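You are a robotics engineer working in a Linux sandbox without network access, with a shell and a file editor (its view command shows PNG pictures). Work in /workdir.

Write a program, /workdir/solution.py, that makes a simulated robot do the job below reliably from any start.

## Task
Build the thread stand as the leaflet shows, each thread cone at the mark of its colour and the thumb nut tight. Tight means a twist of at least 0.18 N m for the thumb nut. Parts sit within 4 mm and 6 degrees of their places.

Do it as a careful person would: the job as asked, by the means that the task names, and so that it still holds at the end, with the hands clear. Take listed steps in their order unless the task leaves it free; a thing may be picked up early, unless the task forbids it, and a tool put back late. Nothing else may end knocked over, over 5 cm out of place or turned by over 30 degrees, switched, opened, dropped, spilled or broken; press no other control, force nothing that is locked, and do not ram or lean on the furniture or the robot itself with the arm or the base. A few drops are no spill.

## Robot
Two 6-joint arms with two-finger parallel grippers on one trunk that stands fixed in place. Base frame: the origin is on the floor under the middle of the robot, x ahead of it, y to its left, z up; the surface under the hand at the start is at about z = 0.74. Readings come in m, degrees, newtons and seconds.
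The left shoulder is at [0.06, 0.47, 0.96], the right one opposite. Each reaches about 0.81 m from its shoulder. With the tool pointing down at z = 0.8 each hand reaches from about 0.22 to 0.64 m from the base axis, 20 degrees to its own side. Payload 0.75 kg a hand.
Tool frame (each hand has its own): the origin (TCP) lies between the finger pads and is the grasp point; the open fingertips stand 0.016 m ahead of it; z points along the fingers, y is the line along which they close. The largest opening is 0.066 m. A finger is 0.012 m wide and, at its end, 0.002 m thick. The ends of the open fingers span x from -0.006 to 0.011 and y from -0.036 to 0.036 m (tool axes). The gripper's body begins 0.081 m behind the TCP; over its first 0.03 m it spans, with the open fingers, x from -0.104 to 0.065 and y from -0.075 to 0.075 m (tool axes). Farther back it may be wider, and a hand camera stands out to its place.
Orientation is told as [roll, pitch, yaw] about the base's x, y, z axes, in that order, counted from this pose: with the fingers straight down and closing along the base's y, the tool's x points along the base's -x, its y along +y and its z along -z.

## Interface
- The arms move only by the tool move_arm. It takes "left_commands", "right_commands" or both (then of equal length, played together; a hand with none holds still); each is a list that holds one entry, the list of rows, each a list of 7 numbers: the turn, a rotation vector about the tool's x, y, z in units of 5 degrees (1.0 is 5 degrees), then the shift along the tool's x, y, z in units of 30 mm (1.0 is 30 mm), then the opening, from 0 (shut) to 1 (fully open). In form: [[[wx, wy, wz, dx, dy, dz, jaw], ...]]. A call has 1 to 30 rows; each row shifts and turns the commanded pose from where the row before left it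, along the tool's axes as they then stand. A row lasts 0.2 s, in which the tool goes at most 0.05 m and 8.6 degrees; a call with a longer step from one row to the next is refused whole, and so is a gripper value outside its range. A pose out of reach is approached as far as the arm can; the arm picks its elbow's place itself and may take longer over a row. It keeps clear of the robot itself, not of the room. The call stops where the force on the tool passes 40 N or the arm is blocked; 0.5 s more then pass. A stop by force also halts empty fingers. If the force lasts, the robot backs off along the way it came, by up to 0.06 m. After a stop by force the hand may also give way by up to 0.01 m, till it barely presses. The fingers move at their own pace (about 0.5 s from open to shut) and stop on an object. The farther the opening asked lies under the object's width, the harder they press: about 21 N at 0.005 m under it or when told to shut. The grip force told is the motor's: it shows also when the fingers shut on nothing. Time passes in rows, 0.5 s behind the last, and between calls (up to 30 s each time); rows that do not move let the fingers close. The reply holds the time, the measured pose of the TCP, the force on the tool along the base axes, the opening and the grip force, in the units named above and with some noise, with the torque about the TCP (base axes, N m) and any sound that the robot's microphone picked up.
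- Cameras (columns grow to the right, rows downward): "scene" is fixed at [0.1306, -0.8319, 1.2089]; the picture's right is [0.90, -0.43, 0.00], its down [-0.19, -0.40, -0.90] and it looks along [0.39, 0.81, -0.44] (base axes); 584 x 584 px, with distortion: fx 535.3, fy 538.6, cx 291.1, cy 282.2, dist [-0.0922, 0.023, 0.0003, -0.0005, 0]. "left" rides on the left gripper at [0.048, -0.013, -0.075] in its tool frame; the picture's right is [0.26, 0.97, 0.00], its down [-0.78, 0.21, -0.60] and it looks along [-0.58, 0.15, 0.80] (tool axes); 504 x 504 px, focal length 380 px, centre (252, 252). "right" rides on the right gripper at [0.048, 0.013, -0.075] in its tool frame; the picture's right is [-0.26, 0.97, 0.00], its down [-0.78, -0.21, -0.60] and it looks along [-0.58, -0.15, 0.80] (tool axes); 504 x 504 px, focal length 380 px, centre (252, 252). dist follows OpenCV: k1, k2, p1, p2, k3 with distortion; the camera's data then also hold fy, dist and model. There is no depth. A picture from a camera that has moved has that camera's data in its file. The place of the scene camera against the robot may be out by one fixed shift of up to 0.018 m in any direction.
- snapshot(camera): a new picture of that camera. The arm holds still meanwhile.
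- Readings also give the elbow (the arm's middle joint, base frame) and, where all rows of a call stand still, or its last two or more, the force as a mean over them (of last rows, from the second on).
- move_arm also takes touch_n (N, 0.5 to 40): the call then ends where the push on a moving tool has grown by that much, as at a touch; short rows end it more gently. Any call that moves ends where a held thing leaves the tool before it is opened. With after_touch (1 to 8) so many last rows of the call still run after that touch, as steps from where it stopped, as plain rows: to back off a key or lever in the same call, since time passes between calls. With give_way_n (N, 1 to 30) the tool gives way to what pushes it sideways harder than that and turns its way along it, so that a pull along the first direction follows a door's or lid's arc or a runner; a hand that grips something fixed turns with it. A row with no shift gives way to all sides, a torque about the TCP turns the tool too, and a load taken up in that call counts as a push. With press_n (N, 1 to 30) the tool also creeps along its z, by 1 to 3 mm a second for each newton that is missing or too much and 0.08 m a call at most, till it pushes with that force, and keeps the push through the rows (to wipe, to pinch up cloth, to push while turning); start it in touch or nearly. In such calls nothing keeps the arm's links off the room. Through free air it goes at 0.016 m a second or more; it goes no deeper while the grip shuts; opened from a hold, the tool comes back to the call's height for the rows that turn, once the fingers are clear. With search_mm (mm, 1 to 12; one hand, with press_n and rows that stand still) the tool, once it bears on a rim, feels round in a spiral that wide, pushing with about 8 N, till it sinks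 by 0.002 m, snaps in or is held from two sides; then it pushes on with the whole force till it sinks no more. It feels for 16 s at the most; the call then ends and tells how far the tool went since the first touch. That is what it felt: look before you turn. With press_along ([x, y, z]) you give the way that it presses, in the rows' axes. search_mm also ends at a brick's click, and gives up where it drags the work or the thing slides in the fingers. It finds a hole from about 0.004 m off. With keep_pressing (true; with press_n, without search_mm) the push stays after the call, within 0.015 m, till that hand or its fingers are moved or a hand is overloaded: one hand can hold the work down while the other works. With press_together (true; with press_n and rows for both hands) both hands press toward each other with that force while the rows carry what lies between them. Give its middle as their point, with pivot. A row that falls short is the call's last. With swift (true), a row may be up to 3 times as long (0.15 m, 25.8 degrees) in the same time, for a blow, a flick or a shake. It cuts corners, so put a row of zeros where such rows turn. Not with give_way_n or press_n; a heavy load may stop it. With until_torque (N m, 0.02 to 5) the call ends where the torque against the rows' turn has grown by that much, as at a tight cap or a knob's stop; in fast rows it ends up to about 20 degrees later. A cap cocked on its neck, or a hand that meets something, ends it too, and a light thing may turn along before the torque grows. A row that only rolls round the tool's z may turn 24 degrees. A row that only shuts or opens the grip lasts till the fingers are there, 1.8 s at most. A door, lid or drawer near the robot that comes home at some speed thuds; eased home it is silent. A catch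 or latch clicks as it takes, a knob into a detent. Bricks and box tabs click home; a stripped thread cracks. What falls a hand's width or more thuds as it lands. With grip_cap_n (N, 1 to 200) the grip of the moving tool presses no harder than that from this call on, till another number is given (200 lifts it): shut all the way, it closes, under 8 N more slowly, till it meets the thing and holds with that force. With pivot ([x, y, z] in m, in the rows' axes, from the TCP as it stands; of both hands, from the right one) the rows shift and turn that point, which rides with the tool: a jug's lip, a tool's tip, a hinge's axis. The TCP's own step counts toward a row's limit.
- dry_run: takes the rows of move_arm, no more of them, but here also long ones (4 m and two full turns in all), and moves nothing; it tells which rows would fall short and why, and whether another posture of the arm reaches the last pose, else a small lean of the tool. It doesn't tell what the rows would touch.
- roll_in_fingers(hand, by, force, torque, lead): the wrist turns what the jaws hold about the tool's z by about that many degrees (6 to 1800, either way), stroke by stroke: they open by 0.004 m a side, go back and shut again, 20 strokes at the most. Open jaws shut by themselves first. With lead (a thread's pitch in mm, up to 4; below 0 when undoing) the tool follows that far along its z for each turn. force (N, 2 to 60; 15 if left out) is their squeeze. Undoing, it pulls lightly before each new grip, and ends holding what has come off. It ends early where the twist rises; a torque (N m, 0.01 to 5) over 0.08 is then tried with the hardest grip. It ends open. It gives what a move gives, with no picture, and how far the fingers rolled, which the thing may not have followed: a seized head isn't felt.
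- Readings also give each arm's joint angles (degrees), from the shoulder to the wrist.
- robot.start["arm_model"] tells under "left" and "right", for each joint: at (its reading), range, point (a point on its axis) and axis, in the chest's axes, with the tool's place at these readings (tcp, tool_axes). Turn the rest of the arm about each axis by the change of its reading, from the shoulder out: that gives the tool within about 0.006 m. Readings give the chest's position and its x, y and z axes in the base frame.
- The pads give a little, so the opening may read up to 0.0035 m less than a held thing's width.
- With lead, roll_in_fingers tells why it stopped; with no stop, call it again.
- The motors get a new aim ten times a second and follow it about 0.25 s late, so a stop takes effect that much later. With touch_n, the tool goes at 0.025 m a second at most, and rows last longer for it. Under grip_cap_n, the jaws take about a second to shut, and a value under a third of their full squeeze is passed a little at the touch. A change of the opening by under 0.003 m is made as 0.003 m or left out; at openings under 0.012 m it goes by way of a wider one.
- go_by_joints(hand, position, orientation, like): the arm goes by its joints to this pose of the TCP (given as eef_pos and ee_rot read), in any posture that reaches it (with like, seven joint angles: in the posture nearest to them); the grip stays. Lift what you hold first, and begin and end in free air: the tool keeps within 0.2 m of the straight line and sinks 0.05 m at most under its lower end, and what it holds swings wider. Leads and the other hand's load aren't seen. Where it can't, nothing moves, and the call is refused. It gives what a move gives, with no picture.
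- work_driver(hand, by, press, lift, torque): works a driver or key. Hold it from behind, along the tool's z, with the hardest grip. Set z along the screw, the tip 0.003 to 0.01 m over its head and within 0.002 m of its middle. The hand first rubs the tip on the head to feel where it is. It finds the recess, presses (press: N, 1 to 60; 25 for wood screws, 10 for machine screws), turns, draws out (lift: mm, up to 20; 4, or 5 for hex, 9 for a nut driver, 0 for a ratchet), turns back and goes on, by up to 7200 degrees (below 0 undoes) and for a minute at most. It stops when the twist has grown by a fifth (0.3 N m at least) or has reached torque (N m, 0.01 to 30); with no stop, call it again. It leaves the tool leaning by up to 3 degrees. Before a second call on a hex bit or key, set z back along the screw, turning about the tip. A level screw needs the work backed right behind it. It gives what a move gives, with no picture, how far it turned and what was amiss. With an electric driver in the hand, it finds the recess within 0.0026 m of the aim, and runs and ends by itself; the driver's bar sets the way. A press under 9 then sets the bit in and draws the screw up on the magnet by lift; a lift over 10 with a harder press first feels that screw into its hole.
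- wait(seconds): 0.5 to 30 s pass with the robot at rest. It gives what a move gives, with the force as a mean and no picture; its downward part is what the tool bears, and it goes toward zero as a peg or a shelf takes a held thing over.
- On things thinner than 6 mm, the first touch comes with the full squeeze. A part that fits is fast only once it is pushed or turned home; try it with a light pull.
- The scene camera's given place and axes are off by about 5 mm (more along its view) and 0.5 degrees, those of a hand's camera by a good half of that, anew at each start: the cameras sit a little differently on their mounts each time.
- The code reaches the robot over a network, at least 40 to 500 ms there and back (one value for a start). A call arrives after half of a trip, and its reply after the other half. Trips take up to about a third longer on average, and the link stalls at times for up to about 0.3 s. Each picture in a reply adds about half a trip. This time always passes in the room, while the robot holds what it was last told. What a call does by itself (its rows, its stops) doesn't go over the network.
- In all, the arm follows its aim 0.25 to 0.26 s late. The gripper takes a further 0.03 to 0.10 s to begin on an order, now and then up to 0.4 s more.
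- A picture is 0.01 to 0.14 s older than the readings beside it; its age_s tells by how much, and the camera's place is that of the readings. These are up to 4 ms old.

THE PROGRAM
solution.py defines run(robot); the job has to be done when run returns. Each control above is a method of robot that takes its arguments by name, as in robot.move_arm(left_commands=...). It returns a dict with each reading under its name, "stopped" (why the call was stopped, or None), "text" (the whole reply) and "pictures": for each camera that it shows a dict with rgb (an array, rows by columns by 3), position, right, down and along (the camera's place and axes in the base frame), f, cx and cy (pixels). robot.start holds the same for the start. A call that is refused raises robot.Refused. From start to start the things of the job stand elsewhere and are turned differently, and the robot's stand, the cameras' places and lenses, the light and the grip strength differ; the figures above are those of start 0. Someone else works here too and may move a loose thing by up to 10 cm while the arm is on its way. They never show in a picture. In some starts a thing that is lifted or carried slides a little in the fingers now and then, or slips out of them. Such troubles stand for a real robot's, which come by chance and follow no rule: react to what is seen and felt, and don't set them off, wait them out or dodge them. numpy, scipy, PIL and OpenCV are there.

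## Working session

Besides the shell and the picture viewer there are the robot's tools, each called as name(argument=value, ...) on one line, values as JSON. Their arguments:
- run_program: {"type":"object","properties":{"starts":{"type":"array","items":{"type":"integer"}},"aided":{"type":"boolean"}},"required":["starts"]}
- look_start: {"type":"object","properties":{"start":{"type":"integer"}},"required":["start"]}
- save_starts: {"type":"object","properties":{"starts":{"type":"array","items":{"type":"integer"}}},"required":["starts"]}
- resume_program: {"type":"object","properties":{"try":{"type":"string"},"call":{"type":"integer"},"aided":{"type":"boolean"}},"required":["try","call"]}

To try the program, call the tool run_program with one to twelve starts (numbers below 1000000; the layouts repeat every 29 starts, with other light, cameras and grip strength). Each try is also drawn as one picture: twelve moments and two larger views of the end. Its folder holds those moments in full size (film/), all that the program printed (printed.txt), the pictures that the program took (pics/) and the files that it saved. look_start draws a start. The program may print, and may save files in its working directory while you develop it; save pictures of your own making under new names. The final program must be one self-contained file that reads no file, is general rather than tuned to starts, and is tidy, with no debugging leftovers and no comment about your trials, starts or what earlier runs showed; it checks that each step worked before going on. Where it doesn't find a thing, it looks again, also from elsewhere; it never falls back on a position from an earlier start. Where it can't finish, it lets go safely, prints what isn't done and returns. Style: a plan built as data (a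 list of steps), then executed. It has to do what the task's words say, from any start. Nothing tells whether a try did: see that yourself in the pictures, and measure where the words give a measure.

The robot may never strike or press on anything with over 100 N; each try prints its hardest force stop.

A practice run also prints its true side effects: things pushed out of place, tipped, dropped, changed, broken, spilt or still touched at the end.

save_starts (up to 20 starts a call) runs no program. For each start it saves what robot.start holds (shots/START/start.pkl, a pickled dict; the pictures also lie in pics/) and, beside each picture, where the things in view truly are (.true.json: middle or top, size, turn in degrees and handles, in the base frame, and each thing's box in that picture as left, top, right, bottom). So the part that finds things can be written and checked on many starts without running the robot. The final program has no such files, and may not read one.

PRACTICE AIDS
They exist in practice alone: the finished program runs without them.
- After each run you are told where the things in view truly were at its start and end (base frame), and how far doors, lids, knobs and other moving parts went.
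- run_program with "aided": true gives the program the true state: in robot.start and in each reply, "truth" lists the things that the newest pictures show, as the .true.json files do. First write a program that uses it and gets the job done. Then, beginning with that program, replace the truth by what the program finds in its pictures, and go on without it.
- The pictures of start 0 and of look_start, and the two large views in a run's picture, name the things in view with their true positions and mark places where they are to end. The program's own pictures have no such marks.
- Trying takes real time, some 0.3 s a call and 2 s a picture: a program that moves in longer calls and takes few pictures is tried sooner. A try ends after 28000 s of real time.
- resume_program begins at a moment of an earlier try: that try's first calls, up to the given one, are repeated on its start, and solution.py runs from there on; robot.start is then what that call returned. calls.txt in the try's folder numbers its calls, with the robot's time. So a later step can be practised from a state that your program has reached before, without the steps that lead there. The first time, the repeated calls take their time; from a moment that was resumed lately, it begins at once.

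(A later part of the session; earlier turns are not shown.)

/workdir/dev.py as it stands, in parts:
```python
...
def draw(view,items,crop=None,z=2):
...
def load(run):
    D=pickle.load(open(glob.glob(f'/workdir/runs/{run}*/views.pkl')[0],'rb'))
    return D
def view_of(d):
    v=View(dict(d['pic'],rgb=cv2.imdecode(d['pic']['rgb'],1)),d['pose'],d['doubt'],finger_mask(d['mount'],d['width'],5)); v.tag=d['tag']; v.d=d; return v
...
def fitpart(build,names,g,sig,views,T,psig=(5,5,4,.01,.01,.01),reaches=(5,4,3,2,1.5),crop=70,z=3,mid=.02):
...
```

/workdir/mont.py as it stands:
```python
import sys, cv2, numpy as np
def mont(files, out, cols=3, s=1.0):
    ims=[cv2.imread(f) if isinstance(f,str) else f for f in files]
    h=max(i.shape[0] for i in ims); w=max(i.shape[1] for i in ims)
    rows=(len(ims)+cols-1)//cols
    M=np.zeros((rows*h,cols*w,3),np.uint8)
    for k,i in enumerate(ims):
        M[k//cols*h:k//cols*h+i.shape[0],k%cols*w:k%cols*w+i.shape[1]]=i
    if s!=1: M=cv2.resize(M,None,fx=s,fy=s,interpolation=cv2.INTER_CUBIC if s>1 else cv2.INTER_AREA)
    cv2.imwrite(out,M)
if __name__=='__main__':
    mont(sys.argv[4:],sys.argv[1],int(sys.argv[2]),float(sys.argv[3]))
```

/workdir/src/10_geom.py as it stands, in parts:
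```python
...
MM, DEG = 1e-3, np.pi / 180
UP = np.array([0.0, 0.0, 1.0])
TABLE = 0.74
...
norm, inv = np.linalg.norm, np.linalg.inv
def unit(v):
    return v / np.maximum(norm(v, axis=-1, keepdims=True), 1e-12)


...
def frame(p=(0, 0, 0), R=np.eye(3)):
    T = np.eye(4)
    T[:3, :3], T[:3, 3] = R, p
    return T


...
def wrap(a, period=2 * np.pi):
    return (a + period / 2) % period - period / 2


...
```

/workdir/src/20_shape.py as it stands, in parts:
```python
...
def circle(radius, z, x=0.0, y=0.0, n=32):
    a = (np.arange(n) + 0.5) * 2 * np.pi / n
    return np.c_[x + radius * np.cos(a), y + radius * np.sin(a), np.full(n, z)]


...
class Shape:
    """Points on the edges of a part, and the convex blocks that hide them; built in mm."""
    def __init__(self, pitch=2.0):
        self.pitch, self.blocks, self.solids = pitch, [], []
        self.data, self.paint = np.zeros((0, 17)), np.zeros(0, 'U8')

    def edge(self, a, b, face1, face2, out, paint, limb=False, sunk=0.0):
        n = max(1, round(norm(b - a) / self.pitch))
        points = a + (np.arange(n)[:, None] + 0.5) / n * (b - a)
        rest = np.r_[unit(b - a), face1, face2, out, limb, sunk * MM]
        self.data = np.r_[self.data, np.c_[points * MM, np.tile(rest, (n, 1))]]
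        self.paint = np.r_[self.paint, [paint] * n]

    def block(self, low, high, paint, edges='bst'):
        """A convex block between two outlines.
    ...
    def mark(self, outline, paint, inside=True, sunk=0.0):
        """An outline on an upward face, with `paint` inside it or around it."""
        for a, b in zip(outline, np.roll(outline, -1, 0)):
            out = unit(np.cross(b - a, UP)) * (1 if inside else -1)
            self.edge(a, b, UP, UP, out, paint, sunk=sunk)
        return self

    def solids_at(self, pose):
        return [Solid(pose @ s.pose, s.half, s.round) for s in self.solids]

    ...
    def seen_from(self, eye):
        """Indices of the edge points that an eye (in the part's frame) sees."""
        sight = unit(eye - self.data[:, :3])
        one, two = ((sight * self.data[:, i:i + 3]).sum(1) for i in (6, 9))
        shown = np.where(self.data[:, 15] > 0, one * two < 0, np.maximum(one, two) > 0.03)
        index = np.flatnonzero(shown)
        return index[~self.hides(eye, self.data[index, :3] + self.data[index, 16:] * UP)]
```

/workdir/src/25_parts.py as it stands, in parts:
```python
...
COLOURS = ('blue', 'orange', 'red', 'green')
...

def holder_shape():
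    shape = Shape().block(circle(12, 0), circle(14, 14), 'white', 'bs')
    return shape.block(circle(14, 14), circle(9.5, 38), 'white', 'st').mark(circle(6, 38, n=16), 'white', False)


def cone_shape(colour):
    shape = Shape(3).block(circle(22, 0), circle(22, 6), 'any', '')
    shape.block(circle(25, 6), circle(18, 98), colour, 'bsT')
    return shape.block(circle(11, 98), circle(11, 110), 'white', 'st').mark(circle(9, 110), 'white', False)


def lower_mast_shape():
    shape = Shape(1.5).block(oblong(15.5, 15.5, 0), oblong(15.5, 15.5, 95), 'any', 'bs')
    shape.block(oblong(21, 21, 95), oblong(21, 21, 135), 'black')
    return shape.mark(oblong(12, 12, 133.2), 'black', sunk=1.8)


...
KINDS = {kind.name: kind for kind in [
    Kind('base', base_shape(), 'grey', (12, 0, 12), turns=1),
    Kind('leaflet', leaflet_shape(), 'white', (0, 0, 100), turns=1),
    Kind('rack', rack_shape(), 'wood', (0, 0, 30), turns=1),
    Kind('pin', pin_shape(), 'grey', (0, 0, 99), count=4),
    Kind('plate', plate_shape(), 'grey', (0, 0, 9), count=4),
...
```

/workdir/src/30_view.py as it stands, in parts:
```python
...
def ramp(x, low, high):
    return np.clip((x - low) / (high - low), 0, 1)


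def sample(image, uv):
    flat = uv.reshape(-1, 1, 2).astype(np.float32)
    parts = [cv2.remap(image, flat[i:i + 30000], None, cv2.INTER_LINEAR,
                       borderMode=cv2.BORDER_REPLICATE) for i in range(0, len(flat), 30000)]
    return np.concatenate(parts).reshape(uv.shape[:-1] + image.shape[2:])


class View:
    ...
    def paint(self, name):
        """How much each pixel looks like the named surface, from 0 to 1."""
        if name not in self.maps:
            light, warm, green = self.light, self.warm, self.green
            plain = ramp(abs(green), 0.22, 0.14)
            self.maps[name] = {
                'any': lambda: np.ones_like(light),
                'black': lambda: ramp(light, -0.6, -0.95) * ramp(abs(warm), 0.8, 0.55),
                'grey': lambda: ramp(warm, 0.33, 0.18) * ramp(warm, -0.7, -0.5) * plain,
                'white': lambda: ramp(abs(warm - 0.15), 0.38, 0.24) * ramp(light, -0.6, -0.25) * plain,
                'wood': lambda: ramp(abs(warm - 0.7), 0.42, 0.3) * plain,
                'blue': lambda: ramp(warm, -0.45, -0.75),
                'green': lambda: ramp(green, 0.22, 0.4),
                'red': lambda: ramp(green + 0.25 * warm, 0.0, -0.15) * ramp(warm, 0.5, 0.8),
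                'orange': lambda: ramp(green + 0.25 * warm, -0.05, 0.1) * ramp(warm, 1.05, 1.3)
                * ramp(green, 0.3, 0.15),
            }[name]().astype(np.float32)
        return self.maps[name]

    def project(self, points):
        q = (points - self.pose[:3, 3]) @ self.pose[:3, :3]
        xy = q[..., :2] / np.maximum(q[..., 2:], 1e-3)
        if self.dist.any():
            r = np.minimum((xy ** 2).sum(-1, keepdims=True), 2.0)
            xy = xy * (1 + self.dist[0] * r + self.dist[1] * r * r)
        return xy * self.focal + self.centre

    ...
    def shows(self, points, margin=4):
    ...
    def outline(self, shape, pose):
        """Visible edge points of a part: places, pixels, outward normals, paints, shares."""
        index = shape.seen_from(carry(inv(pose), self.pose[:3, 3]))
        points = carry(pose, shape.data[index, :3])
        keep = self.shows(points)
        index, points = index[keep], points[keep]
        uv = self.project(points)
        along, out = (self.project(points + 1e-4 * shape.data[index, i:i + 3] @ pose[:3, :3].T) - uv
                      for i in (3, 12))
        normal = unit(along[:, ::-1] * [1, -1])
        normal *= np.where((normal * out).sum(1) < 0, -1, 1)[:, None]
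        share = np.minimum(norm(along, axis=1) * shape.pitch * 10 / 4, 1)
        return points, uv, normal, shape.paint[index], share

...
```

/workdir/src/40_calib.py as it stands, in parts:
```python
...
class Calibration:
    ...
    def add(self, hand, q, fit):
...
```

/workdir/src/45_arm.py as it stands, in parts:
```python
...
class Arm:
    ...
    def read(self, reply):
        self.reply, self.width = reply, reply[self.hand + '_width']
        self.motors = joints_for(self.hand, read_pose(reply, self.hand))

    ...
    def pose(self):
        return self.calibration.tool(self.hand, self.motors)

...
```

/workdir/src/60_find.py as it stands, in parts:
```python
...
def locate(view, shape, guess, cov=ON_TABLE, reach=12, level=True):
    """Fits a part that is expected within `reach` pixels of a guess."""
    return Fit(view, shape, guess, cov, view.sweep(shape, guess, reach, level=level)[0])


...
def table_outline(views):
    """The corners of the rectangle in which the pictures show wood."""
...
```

View /workdir/v/a.png

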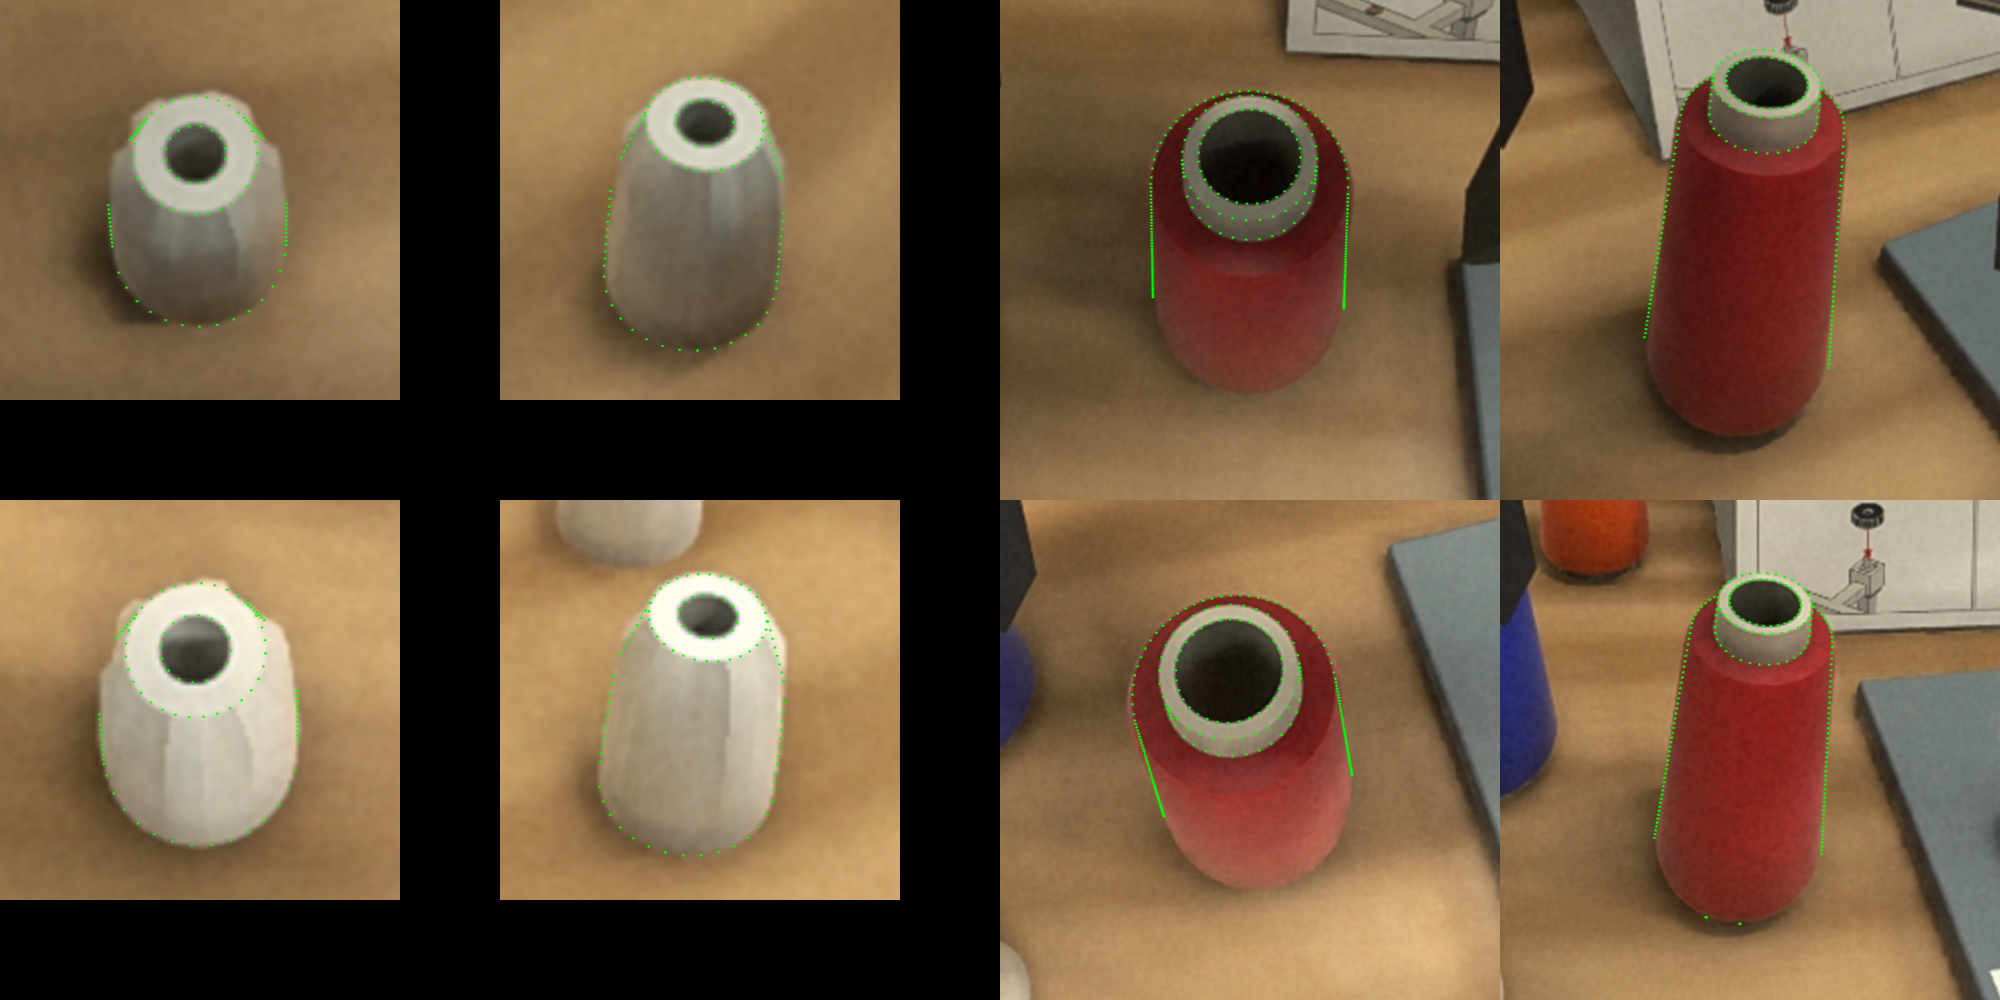

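```bash
cd /workdir; cat > t13.py <<'E'
from dev import *
def holder(g):
    r0,r1,z1,r2,z2,h=g
    s=Shape().block(circle(r0,0),circle(r1,z1),'white','bsT')
    return s.block(circle(r1,z1),circle(r2,z2),'white','st').mark(circle(h,z2,n=16),'white',False)
def cone(g):
    r0,z1,r1,z2,z3,rt,z4,ri=g
    s=Shape(2).block(circle(r0,z1),circle(r1,z2),'red','bsT')
    return s.block(circle(rt,z3),circle(rt-.3,z4),'white','bst').mark(circle(ri,z4),'white',False)
ims=[]
for s in (0,13,20,27):
    D=load('013_start%d'%s)
    V=[view_of(d) for d in D['views'] if d['tag']=='holder']
    t=min([t for t in D['truth'] if 'holder' in t['name']],key=lambda t:t['centre'][0])
    T=frame([*t['centre'][:2],TABLE]); T=locate(V[0],KINDS['holder'].shape,T,reach=25).pose
    ims+=fitpart(holder,'r0,r1,z1,r2,z2,h',[14.5,12,31,9.1,38,4.6],[2,2,1,2,.01,1],V,T,(5,5,4,.01,.01,.01),crop=50,z=3)[1:2]
    V=[view_of(d) for d in D['views'] if d['tag']=='cone']
    t=[t for t in D['truth'] if 'red' in t['name']][0]
    T=frame([*t['centre'][:2],TABLE]); T=locate(V[1],KINDS['red cone'].shape,T,reach=25).pose
    ims+=fitpart(cone,'r0,z1,r1,z2,z3,rt,z4,ri',[26,20,19,96,100.4,12,110,8.85],[2,5,2,3,3,2,.01,2],V,T,(5,5,4,.01,.01,.01),reaches=(10,8,5,4,3,2,1.5),crop=125,z=2,mid=.055)[s%4:s%4+1]
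mont(ims[:8],'v/a.png',4,.8)
D=load('013_start0'); V=[view_of(d) for d in D['views'] if d['tag']=='cal']
mont([draw(v,[],z=1) for v in V[:12]],'v/b.png',4,.7)
E
python t13.py
```

```text
support 0.84 r0=14.61(0.22) r1=12.88(0.23) z1=29.84(0.74) r2=9.09(0.10) z2=38.00(0.01) h=4.52(0.11) x=-0.77(0.37) y=0.33(0.33) z=0.53(0.59) lx=0.00(0.01) ly=-0.00(0.01) yaw=-0.00(0.01)
support 0.62 r0=21.37(0.34) z1=21.69(1.50) r1=18.04(0.15) z2=99.75(0.32) z3=100.44(0.25) rt=11.95(0.07) z4=110.00(0.01) ri=8.83(0.06) x=0.80(0.42) y=-0.16(0.24) z=-0.59(0.45) lx=-0.01(0.01) ly=0.01(0.01) yaw=0.00(0.01)
support 0.93 r0=14.65(0.14) r1=12.89(0.21) z1=30.20(0.66) r2=9.13(0.09) z2=38.00(0.01) h=4.63(0.10) x=0.25(0.46) y=0.45(0.23) z=-0.48(0.73) lx=0.00(0.01) ly=-0.00(0.01) yaw=0.00(0.01)
support 0.67 r0=21.06(0.33) z1=18.16(1.41) r1=18.05(0.12) z2=99.96(0.31) z3=100.26(0.27) rt=11.97(0.06) z4=110.00(0.01) ri=8.93(0.05) x=0.22(0.28) y=0.06(0.20) z=0.04(0.38) lx=-0.00(0.01) ly=0.00(0.01) yaw=-0.00(0.01)
support 0.92 r0=14.69(0.15) r1=13.05(0.20) z1=29.48(0.75) r2=9.15(0.09) z2=38.00(0.01) h=4.50(0.10) x=-0.22(0.46) y=0.36(0.20) z=-0.24(0.67) lx=0.00(0.01) ly=-0.00(0.01) yaw=0.00(0.01)
support 0.72 r0=25.47(0.26) z1=24.70(1.07) r1=18.80(0.17) z2=98.22(0.40) z3=100.50(0.23) rt=11.97(0.06) z4=110.00(0.01) ri=8.80(0.06) x=0.61(0.30) y=-0.01(0.20) z=-0.53(0.34) lx=-0.00(0.01) ly=0.01(0.01) yaw=0.00(0.01)
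support 0.94 r0=14.62(0.10) r1=13.23(0.14) z1=27.82(0.66) r2=9.10(0.06) z2=38.00(0.01) h=4.64(0.07) x=-0.25(0.23) y=0.10(0.22) z=0.30(0.45) lx=-0.00(0.01) ly=-0.00(0.01) yaw=-0.00(0.01)
support 0.63 r0=21.69(0.43) z1=16.54(1.31) r1=18.11(0.13) z2=99.76(0.35) z3=100.52(0.22) rt=11.98(0.06) z4=110.00(0.01) ri=8.89(0.05) x=-0.68(0.28) y=0.32(0.23) z=0.48(0.36) lx=-0.00(0.01) ly=0.01(0.01) yaw=0.00(0.01)
```

View /workdir/v/a.png

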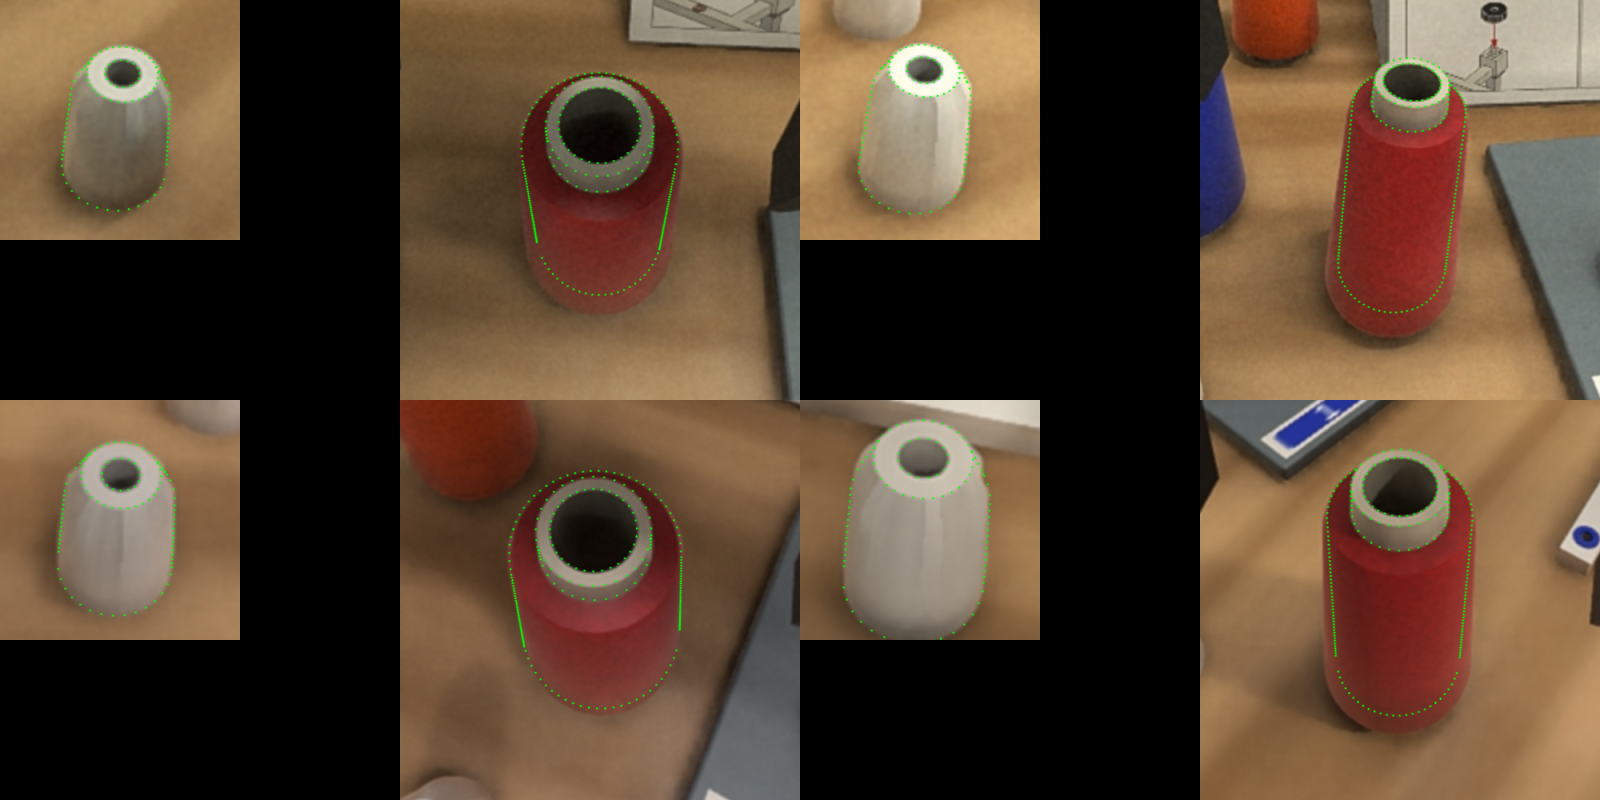

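View /workdir/v/b.png

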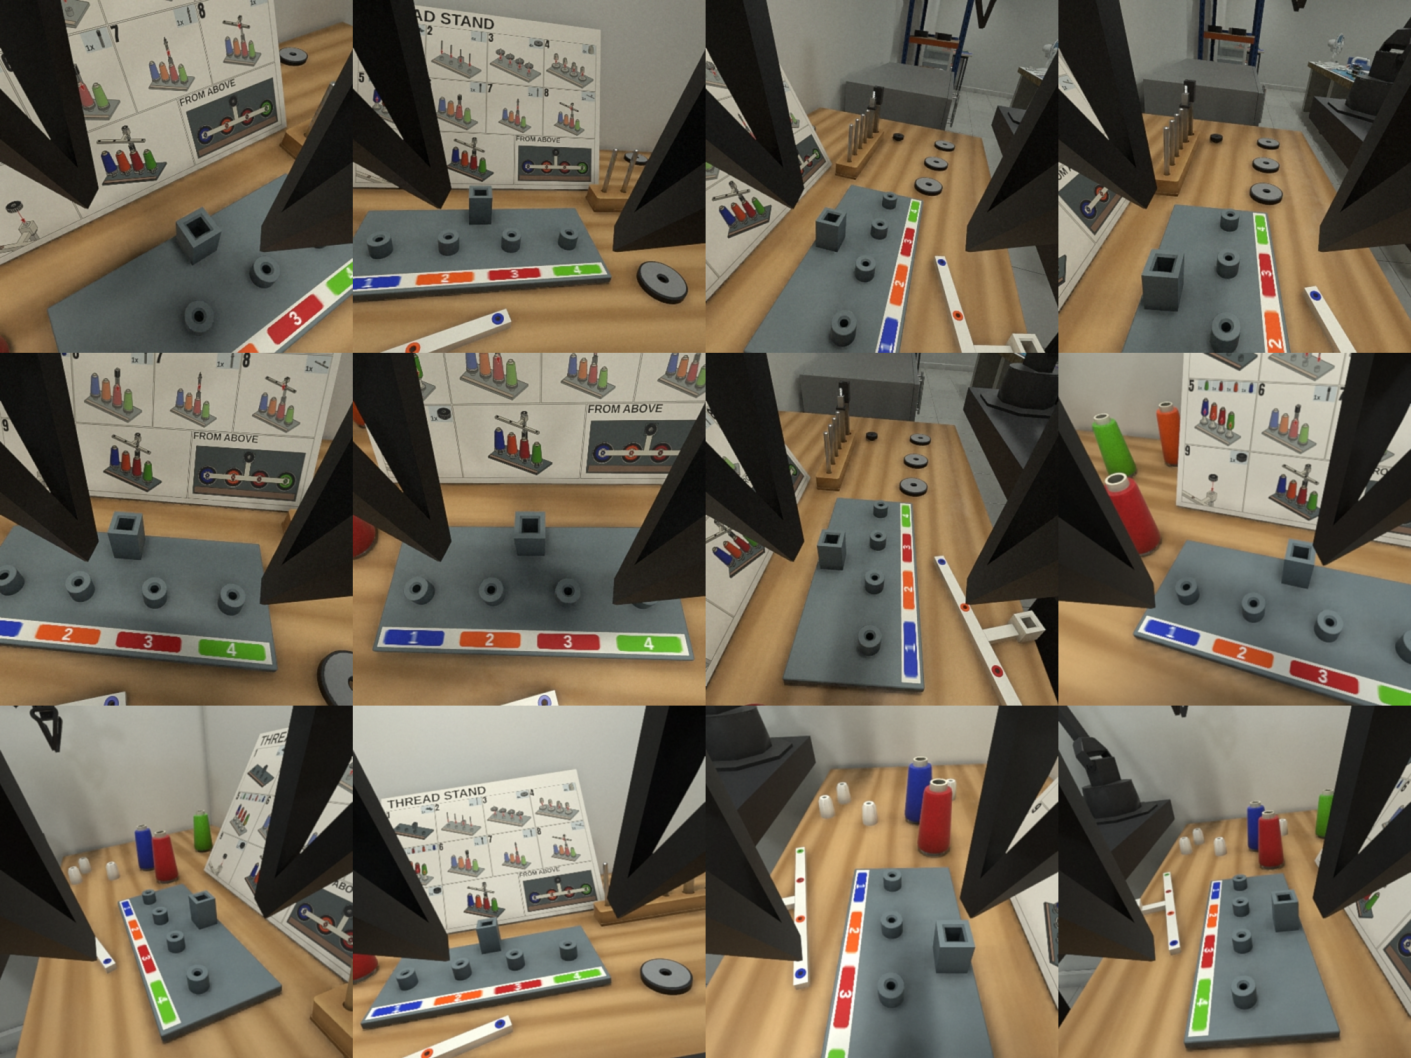

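```bash
cd /workdir; cat > t14.py <<'E'
from dev import *
S={c:[] for c in COLOURS+('wood',)}
def feats(rgb):
    r,g,b=rgb.T+4; return np.c_[np.degrees(np.arctan2(np.sqrt(3)*(g-b),2*r-g-b)),1-rgb.min(1)/(rgb.max(1)+4),rgb.max(1)]
for s in range(29):
    st=pickle.load(open(f'shots/{s}/start.pkl','rb'))
    for cam in ('scene','left'):
        f=glob.glob(f'shots/{s}/pics/*{cam}.true.json')
        if not f: continue
        T=json.load(open(f[0])); T=T if isinstance(T,list) else T.get('things',T)
        rgb=cv2.GaussianBlur(st['pictures'][cam]['rgb'].astype('float32'),(0,0),.6)
        for t in T:
            for c in COLOURS:
                if t['name'].startswith(c):
                    k=[k for k in t if 'box' in k][0]; l,tp,r,b=t[k]
                    P=rgb[int(tp+(b-tp)*.35):int(tp+(b-tp)*.75),int(l+(r-l)*.35):int(l+(r-l)*.65)].reshape(-1,3)
                    if len(P)>20: S[c].append(np.median(feats(P),0))
        F=feats(rgb.reshape(-1,3)); w=(abs(F[:,0]-30)<14)&(abs(F[:,1]-.5)<.2)
        if w.sum()>20000: S['wood'].append(np.percentile(F[w],[3,50,97],axis=0).T.ravel()[:6])
for c in S: print(c,len(S[c])); print(np.percentile(S[c],[0,10,25,50,75,90,100],axis=0).T.round(2))
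D=load('013_start0'); v=[view_of(d) for d in D['views'] if d['tag']=='cone'][0]
print(feats(v.rgb[130,185:290:4]).round(2).T)
E
python t14.py
```

```text
Traceback (most recent call last):
  File "/workdir/t14.py", line 15, in <module>
    k=[k for k in t if 'box' in k][0]; l,tp,r,b=t[k]
      ~~~~~~~~~~~~~~~~~~~~~~~~~~~~^^^
IndexError: list index out of range
```

```bash
cd /workdir; head -c 600 shots/0/pics/*scene.true.json; sed -i "s/k=\[k for k in t if 'box' in k\]\[0\]/k=[k for k in t if isinstance(t[k],list) and len(t[k])==4][0]/" t14.py; python t14.py
```

```text
{"time_s": 0.0, "things": [{"name": "thread stand base", "centre": [0.404, 0.038, 0.768], "size": [0.3, 0.136, 0.056], "yaw": -89.0, "tilt": 0, "foot_top_z": [0.74, 0.796], "box": [170, 249, 291, 331]}, {"name": "spool pin", "centre": [0.5, -0.165, 0.796], "size": [0.008, 0.008, 0.1], "yaw": -90.0, "tilt": 0, "foot_top_z": [0.746, 0.846], "box": [317, 267, 323, 312]}, {"name": "spool plate", "centre": [0.313, -0.411, 0.744], "size": [0.056, 0.056, 0.009], "yaw": 128.0, "tilt": 0, "foot_top_z": [0.74, 0.749], "box": [253, 435, 300, 474]}, {"name": "cone holder", "centre": [0.342, 0.342, 0.759],Traceback (most recent call last):
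  File "/workdir/t14.py", line 15, in <module>
    k=[k for k in t if isinstance(t[k],list) and len(t[k])==4][0]; l,tp,r,b=t[k]
      ~~~~~~~~~~~~~~~~~~~~~~~~~~~~~~~~~~~~~~~~~~~~~~~~~~~~~~~~^^^
IndexError: list index out of range
```

```bash
cd /workdir; sed -i "s/if t\['name'\].startswith(c):/if t['name'].startswith(c) and 'box' in t:/" t14.py; python t14.py
```

```text
blue 54
[[-125.74 -125.26 -124.89 -123.94 -121.59    9.68   34.52]
 [   0.13    0.37    0.58    0.66    0.7     0.72    0.76]
 [  22.46   87.45  103.82  112.92  126.85  141.09  152.2 ]]
orange 55
[[ 12.87  14.19  14.5   14.86  15.21  15.65  15.97]
 [  0.64   0.82   0.85   0.87   0.88   0.89   0.9 ]
 [123.36 146.8  152.9  166.8  178.82 189.52 214.28]]
red 49
[[-74.56   0.54   1.34   1.78   2.53   3.3   29.64]
 [  0.09   0.51   0.63   0.76   0.8    0.81   0.84]
 [ 48.56 105.67 120.14 132.02 143.86 150.17 162.04]]
green 12
[[ 48.17  90.72  92.75  93.33  93.71  94.24  94.87]
 [  0.22   0.79   0.8    0.8    0.82   0.82   0.83]
 [ 74.62  95.48 109.26 121.14 133.04 141.66 161.66]]
wood 58
[[21.67 26.05 28.16 29.75 31.08 31.61 36.39]
 [28.08 30.45 31.3  32.48 33.5  34.5  38.96]
 [30.24 32.42 33.97 35.06 36.45 38.12 41.14]
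 [ 0.31  0.31  0.31  0.33  0.36  0.38  0.41]
 [ 0.41  0.45  0.47  0.48  0.5   0.51  0.54]
 [ 0.48  0.52  0.54  0.55  0.56  0.58  0.62]]
[[ 33.1   32.54  11.09   5.82   4.03   5.49   4.02   5.24   3.89   3.51   1.67   3.55   3.97   4.55   3.52   3.     4.75   3.67   5.41   5.43   5.11   7.23   5.64   6.53   9.48  15.01  36.35]
 [  0.49   0.5    0.52   0.58   0.61   0.63   0.66   0.67   0.69   0.71   0.72   0.72   0.72   0.73   0.71   0.69   0.71   0.72   0.72   0.7    0.67   0.68   0.65   0.61   0.57   0.49   0.55]
 [107.61 104.69 121.17 116.44 110.25 106.82 109.14 108.62 109.14 106.86 106.02 111.65 109.38 112.48 110.01 109.77 109.48 113.73 111.22 109.54 107.03 107.63 100.54  97.35  92.39  86.63  69.25]]
```

```bash
cd /workdir; python - <<'E'
import re
s=open('src/30_view.py').read()
a=s.index("                'blue': lambda"); b=s.index("            }[name]()")
s=s[:a]+"""                'blue': lambda: tinted(-125, 16, 0.38),
                'green': lambda: tinted(93, 30, 0.42),
                'red': lambda: tinted(-2, 12, 0.38),
                'orange': lambda: tinted(16, 7, 0.64),
"""+s[b:]
s=s.replace("""            self.maps[name] = {
""","""
            def tinted(hue, span, depth):
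                r, g, b = self.rgb.transpose(2, 0, 1)
                off = wrap(np.arctan2(np.sqrt(3) * (g - b), 2 * r - g - b) / DEG - hue, 360)
                full = np.ptp(self.rgb, axis=2) / (self.rgb.max(2) + 8)
                return ramp(abs(off), 1.2 * span, 0.8 * span) * ramp(full, depth - 0.08, depth + 0.08)

            self.maps[name] = {
""")
open('src/30_view.py','w').write(s)
E
cat > t13.py <<'E'
from dev import *
def cone(g):
    r0,z1,r1,z2,z3,rt,z4,ri=g
    s=Shape(2).block(circle(r0,z1),circle(r1,z2),'red','bsT')
    return s.block(circle(rt,z3),circle(rt-.3,z4),'white','bst').mark(circle(ri,z4),'white',False)
ims=[]
for s in (0,13,20,27):
    D=load('013_start%d'%s)
    V=[view_of(d) for d in D['views'] if d['tag']=='cone']
    t=[t for t in D['truth'] if 'red' in t['name']][0]
    T=frame([*t['centre'][:2],TABLE]); T=locate(V[1],KINDS['red cone'].shape,T,reach=25).pose
    ims+=fitpart(cone,'r0,z1,r1,z2,z3,rt,z4,ri',[26,18,19.5,96,100.4,12,110,8.85],[2,5,2,3,3,2,.01,2],V,T,(5,5,4,.01,.01,.01),reaches=(6,5,4,3,2,1.5),crop=125,z=2,mid=.055)[s%4:s%4+1]
# guide: triangulate eyelets
for s in (0,13,20,27):
    D=load('013_start%d'%s); V=[view_of(d) for d in D['views'] if d['tag'] in('guide',)]
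    ims+=[draw(V[i],[],z=1) for i in (1,)]
mont(ims,'v/a.png',4,.8)
E
python t13.py
```

```text
support 0.74 r0=25.25(0.21) z1=18.91(0.85) r1=19.20(0.13) z2=97.66(0.32) z3=100.43(0.25) rt=11.95(0.07) z4=110.00(0.01) ri=8.84(0.06) x=1.10(0.42) y=0.13(0.24) z=-0.70(0.45) lx=0.00(0.01) ly=0.00(0.01) yaw=0.00(0.01)
support 0.72 r0=26.09(0.20) z1=14.33(0.80) r1=19.10(0.13) z2=97.72(0.36) z3=100.29(0.27) rt=11.98(0.06) z4=110.00(0.01) ri=8.93(0.05) x=-0.27(0.28) y=0.06(0.20) z=0.37(0.38) lx=-0.00(0.01) ly=0.00(0.01) yaw=-0.00(0.01)
support 0.84 r0=25.96(0.15) z1=10.82(0.46) r1=19.31(0.11) z2=97.17(0.34) z3=100.48(0.23) rt=11.96(0.06) z4=110.00(0.01) ri=8.79(0.06) x=-1.22(0.30) y=0.83(0.20) z=0.61(0.34) lx=0.00(0.01) ly=0.00(0.01) yaw=-0.00(0.01)
support 0.79 r0=25.82(0.18) z1=10.27(0.46) r1=19.39(0.13) z2=96.48(0.44) z3=100.47(0.22) rt=11.99(0.06) z4=110.00(0.01) ri=8.89(0.06) x=0.81(0.28) y=0.47(0.23) z=-0.59(0.36) lx=0.01(0.01) ly=-0.00(0.01) yaw=-0.00(0.01)
```

View /workdir/v/a.png

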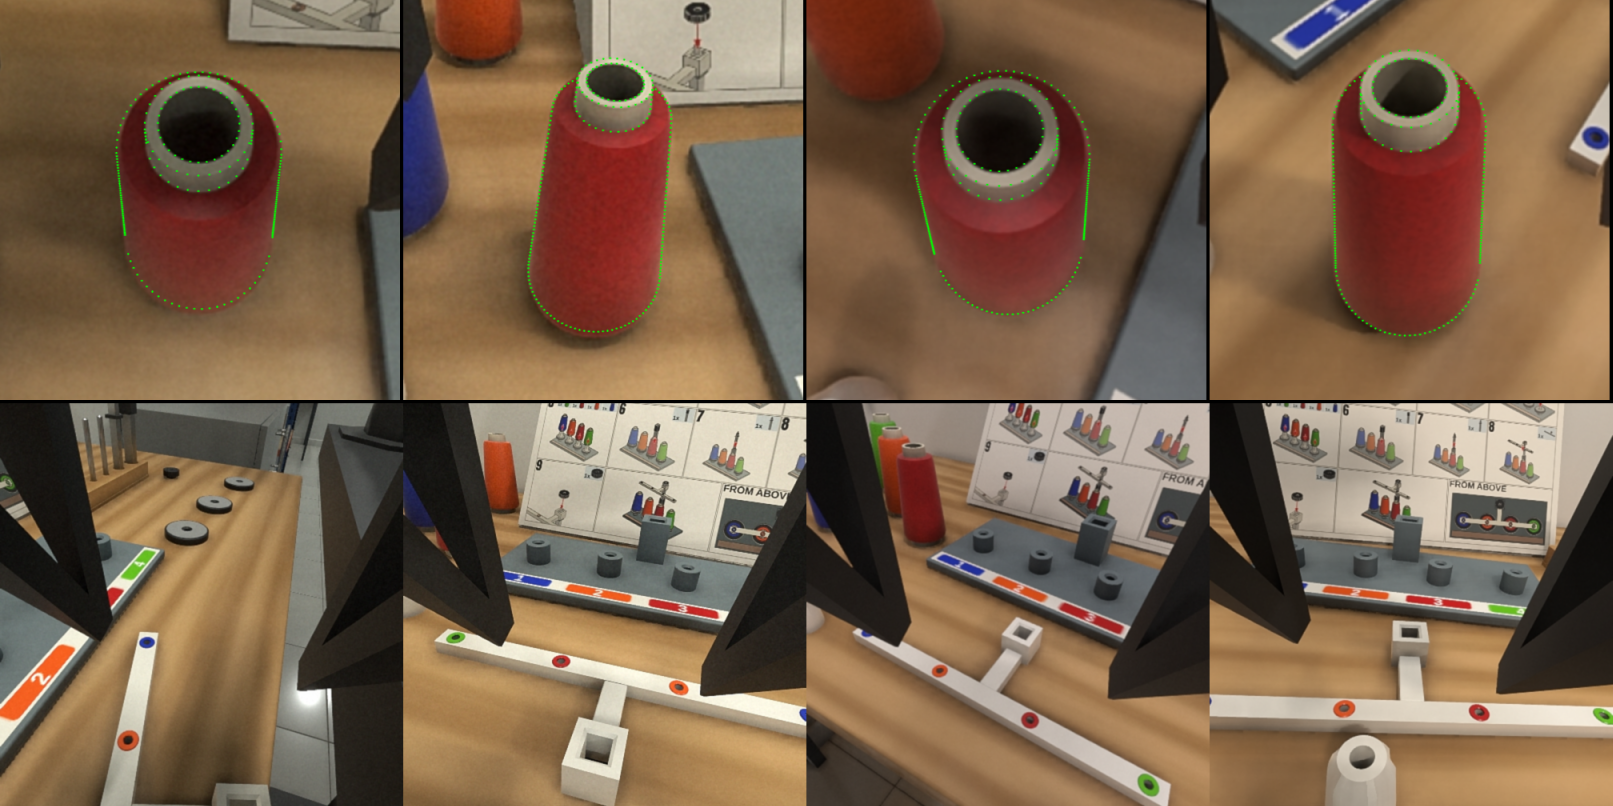

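```bash
cd /workdir; python - <<'E'
s=open('src/25_parts.py').read()
a=s.index("def holder_shape"); b=s.index("def lower_mast_shape")
s=s[:a]+'''def holder_shape():
    shape = Shape().block(circle(14.6, 0), circle(13, 29.5), 'white', 'bsT')
    shape.block(circle(13, 29.5), circle(9.1, 38), 'white', 'st')
    return shape.mark(circle(4.6, 38, n=16), 'white', inside=False)


def cone_shape(colour):
    shape = Shape(2.5).block(circle(19, 0), circle(19, 11), 'any', '')
    shape.block(circle(25.9, 11), circle(19.3, 96.8), colour, 'bsT')
    shape.block(circle(12, 100.4), circle(11.7, 110), 'white')
    return shape.mark(circle(8.85, 110), 'white', inside=False)


'''+s[b:]
open('src/25_parts.py','w').write(s)
s=open('src/20_shape.py').read()
s=s.replace('''    def solids_at(self, pose):''','''    def add(self, other, pose):
        """Takes in another shape at a pose."""
        R, data = pose[:3, :3], other.data.copy()
        data[:, :15] = (data[:, :15].reshape(-1, 5, 3) @ R.T).reshape(-1, 15)
        data[:, :3] += pose[:3, 3]
        self.data, self.paint = np.r_[self.data, data], np.r_[self.paint, other.paint]
        self.blocks += [(faces @ R.T, offsets + faces @ R.T @ pose[:3, 3]) for faces, offsets in other.blocks]
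        self.solids += other.solids_at(pose)
        return self

    def solids_at(self, pose):''')
s=s.replace("np.zeros((0, 17))","np.zeros((0, 18))").replace("limb, sunk * MM]","limb, sunk * MM, norm(b - a) / n * MM]").replace("self.data[index, 16:] * UP","self.data[index, 16:17] * UP")
open('src/20_shape.py','w').write(s)
s=open('src/30_view.py').read()
s=s.replace("norm(along, axis=1) * shape.pitch * 10 / 4","norm(along, axis=1) / 1e-4 * shape.data[index, 17] / 4")
open('src/30_view.py','w').write(s)
E
cat > t15.py <<'E'
from dev import *
def mosaic(views,paint,grid):
    total,seen=np.zeros((2,len(grid)))
    for view in views:
        sight=view.pose[:3,3]-grid
        w=view.shows(grid)*ramp(unit(sight)[:,2],.35,.7)/(sight**2).sum(1)
        total+=w*sample(view.paint(paint),view.project(grid)); seen+=w
    return (total+.1)/(seen+.5)
ims=[]
for s in (0,27):
    D=load('013_start%d'%s); V=[view_of(d) for d in D['views'] if d['tag'] in('cal','survey')]
    lo,hi=table_outline([v for v in V if v.tag=='survey'])
    xs,ys=np.arange(lo[0],hi[0],.003),np.arange(lo[1],hi[1],.003)
    for paint,z in (('white',8),('white',25),('grey',9),('grey',70),('black',12),('red',50)):
        t0=time.time()
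        G=np.stack([*np.meshgrid(xs,ys,indexing='ij'),np.full((len(xs),len(ys)),TABLE+z*MM)],-1).reshape(-1,3)
        M=mosaic(V,paint,G).reshape(len(xs),len(ys)); ims.append(cv2.cvtColor(np.uint8(M[::-1,::-1]*255),cv2.COLOR_GRAY2BGR))
    print(time.time()-t0)
mont(ims,'v/a.png',3,1.3)
E
python t15.py
```

```text
1.993598222732544
1.5503299236297607
```

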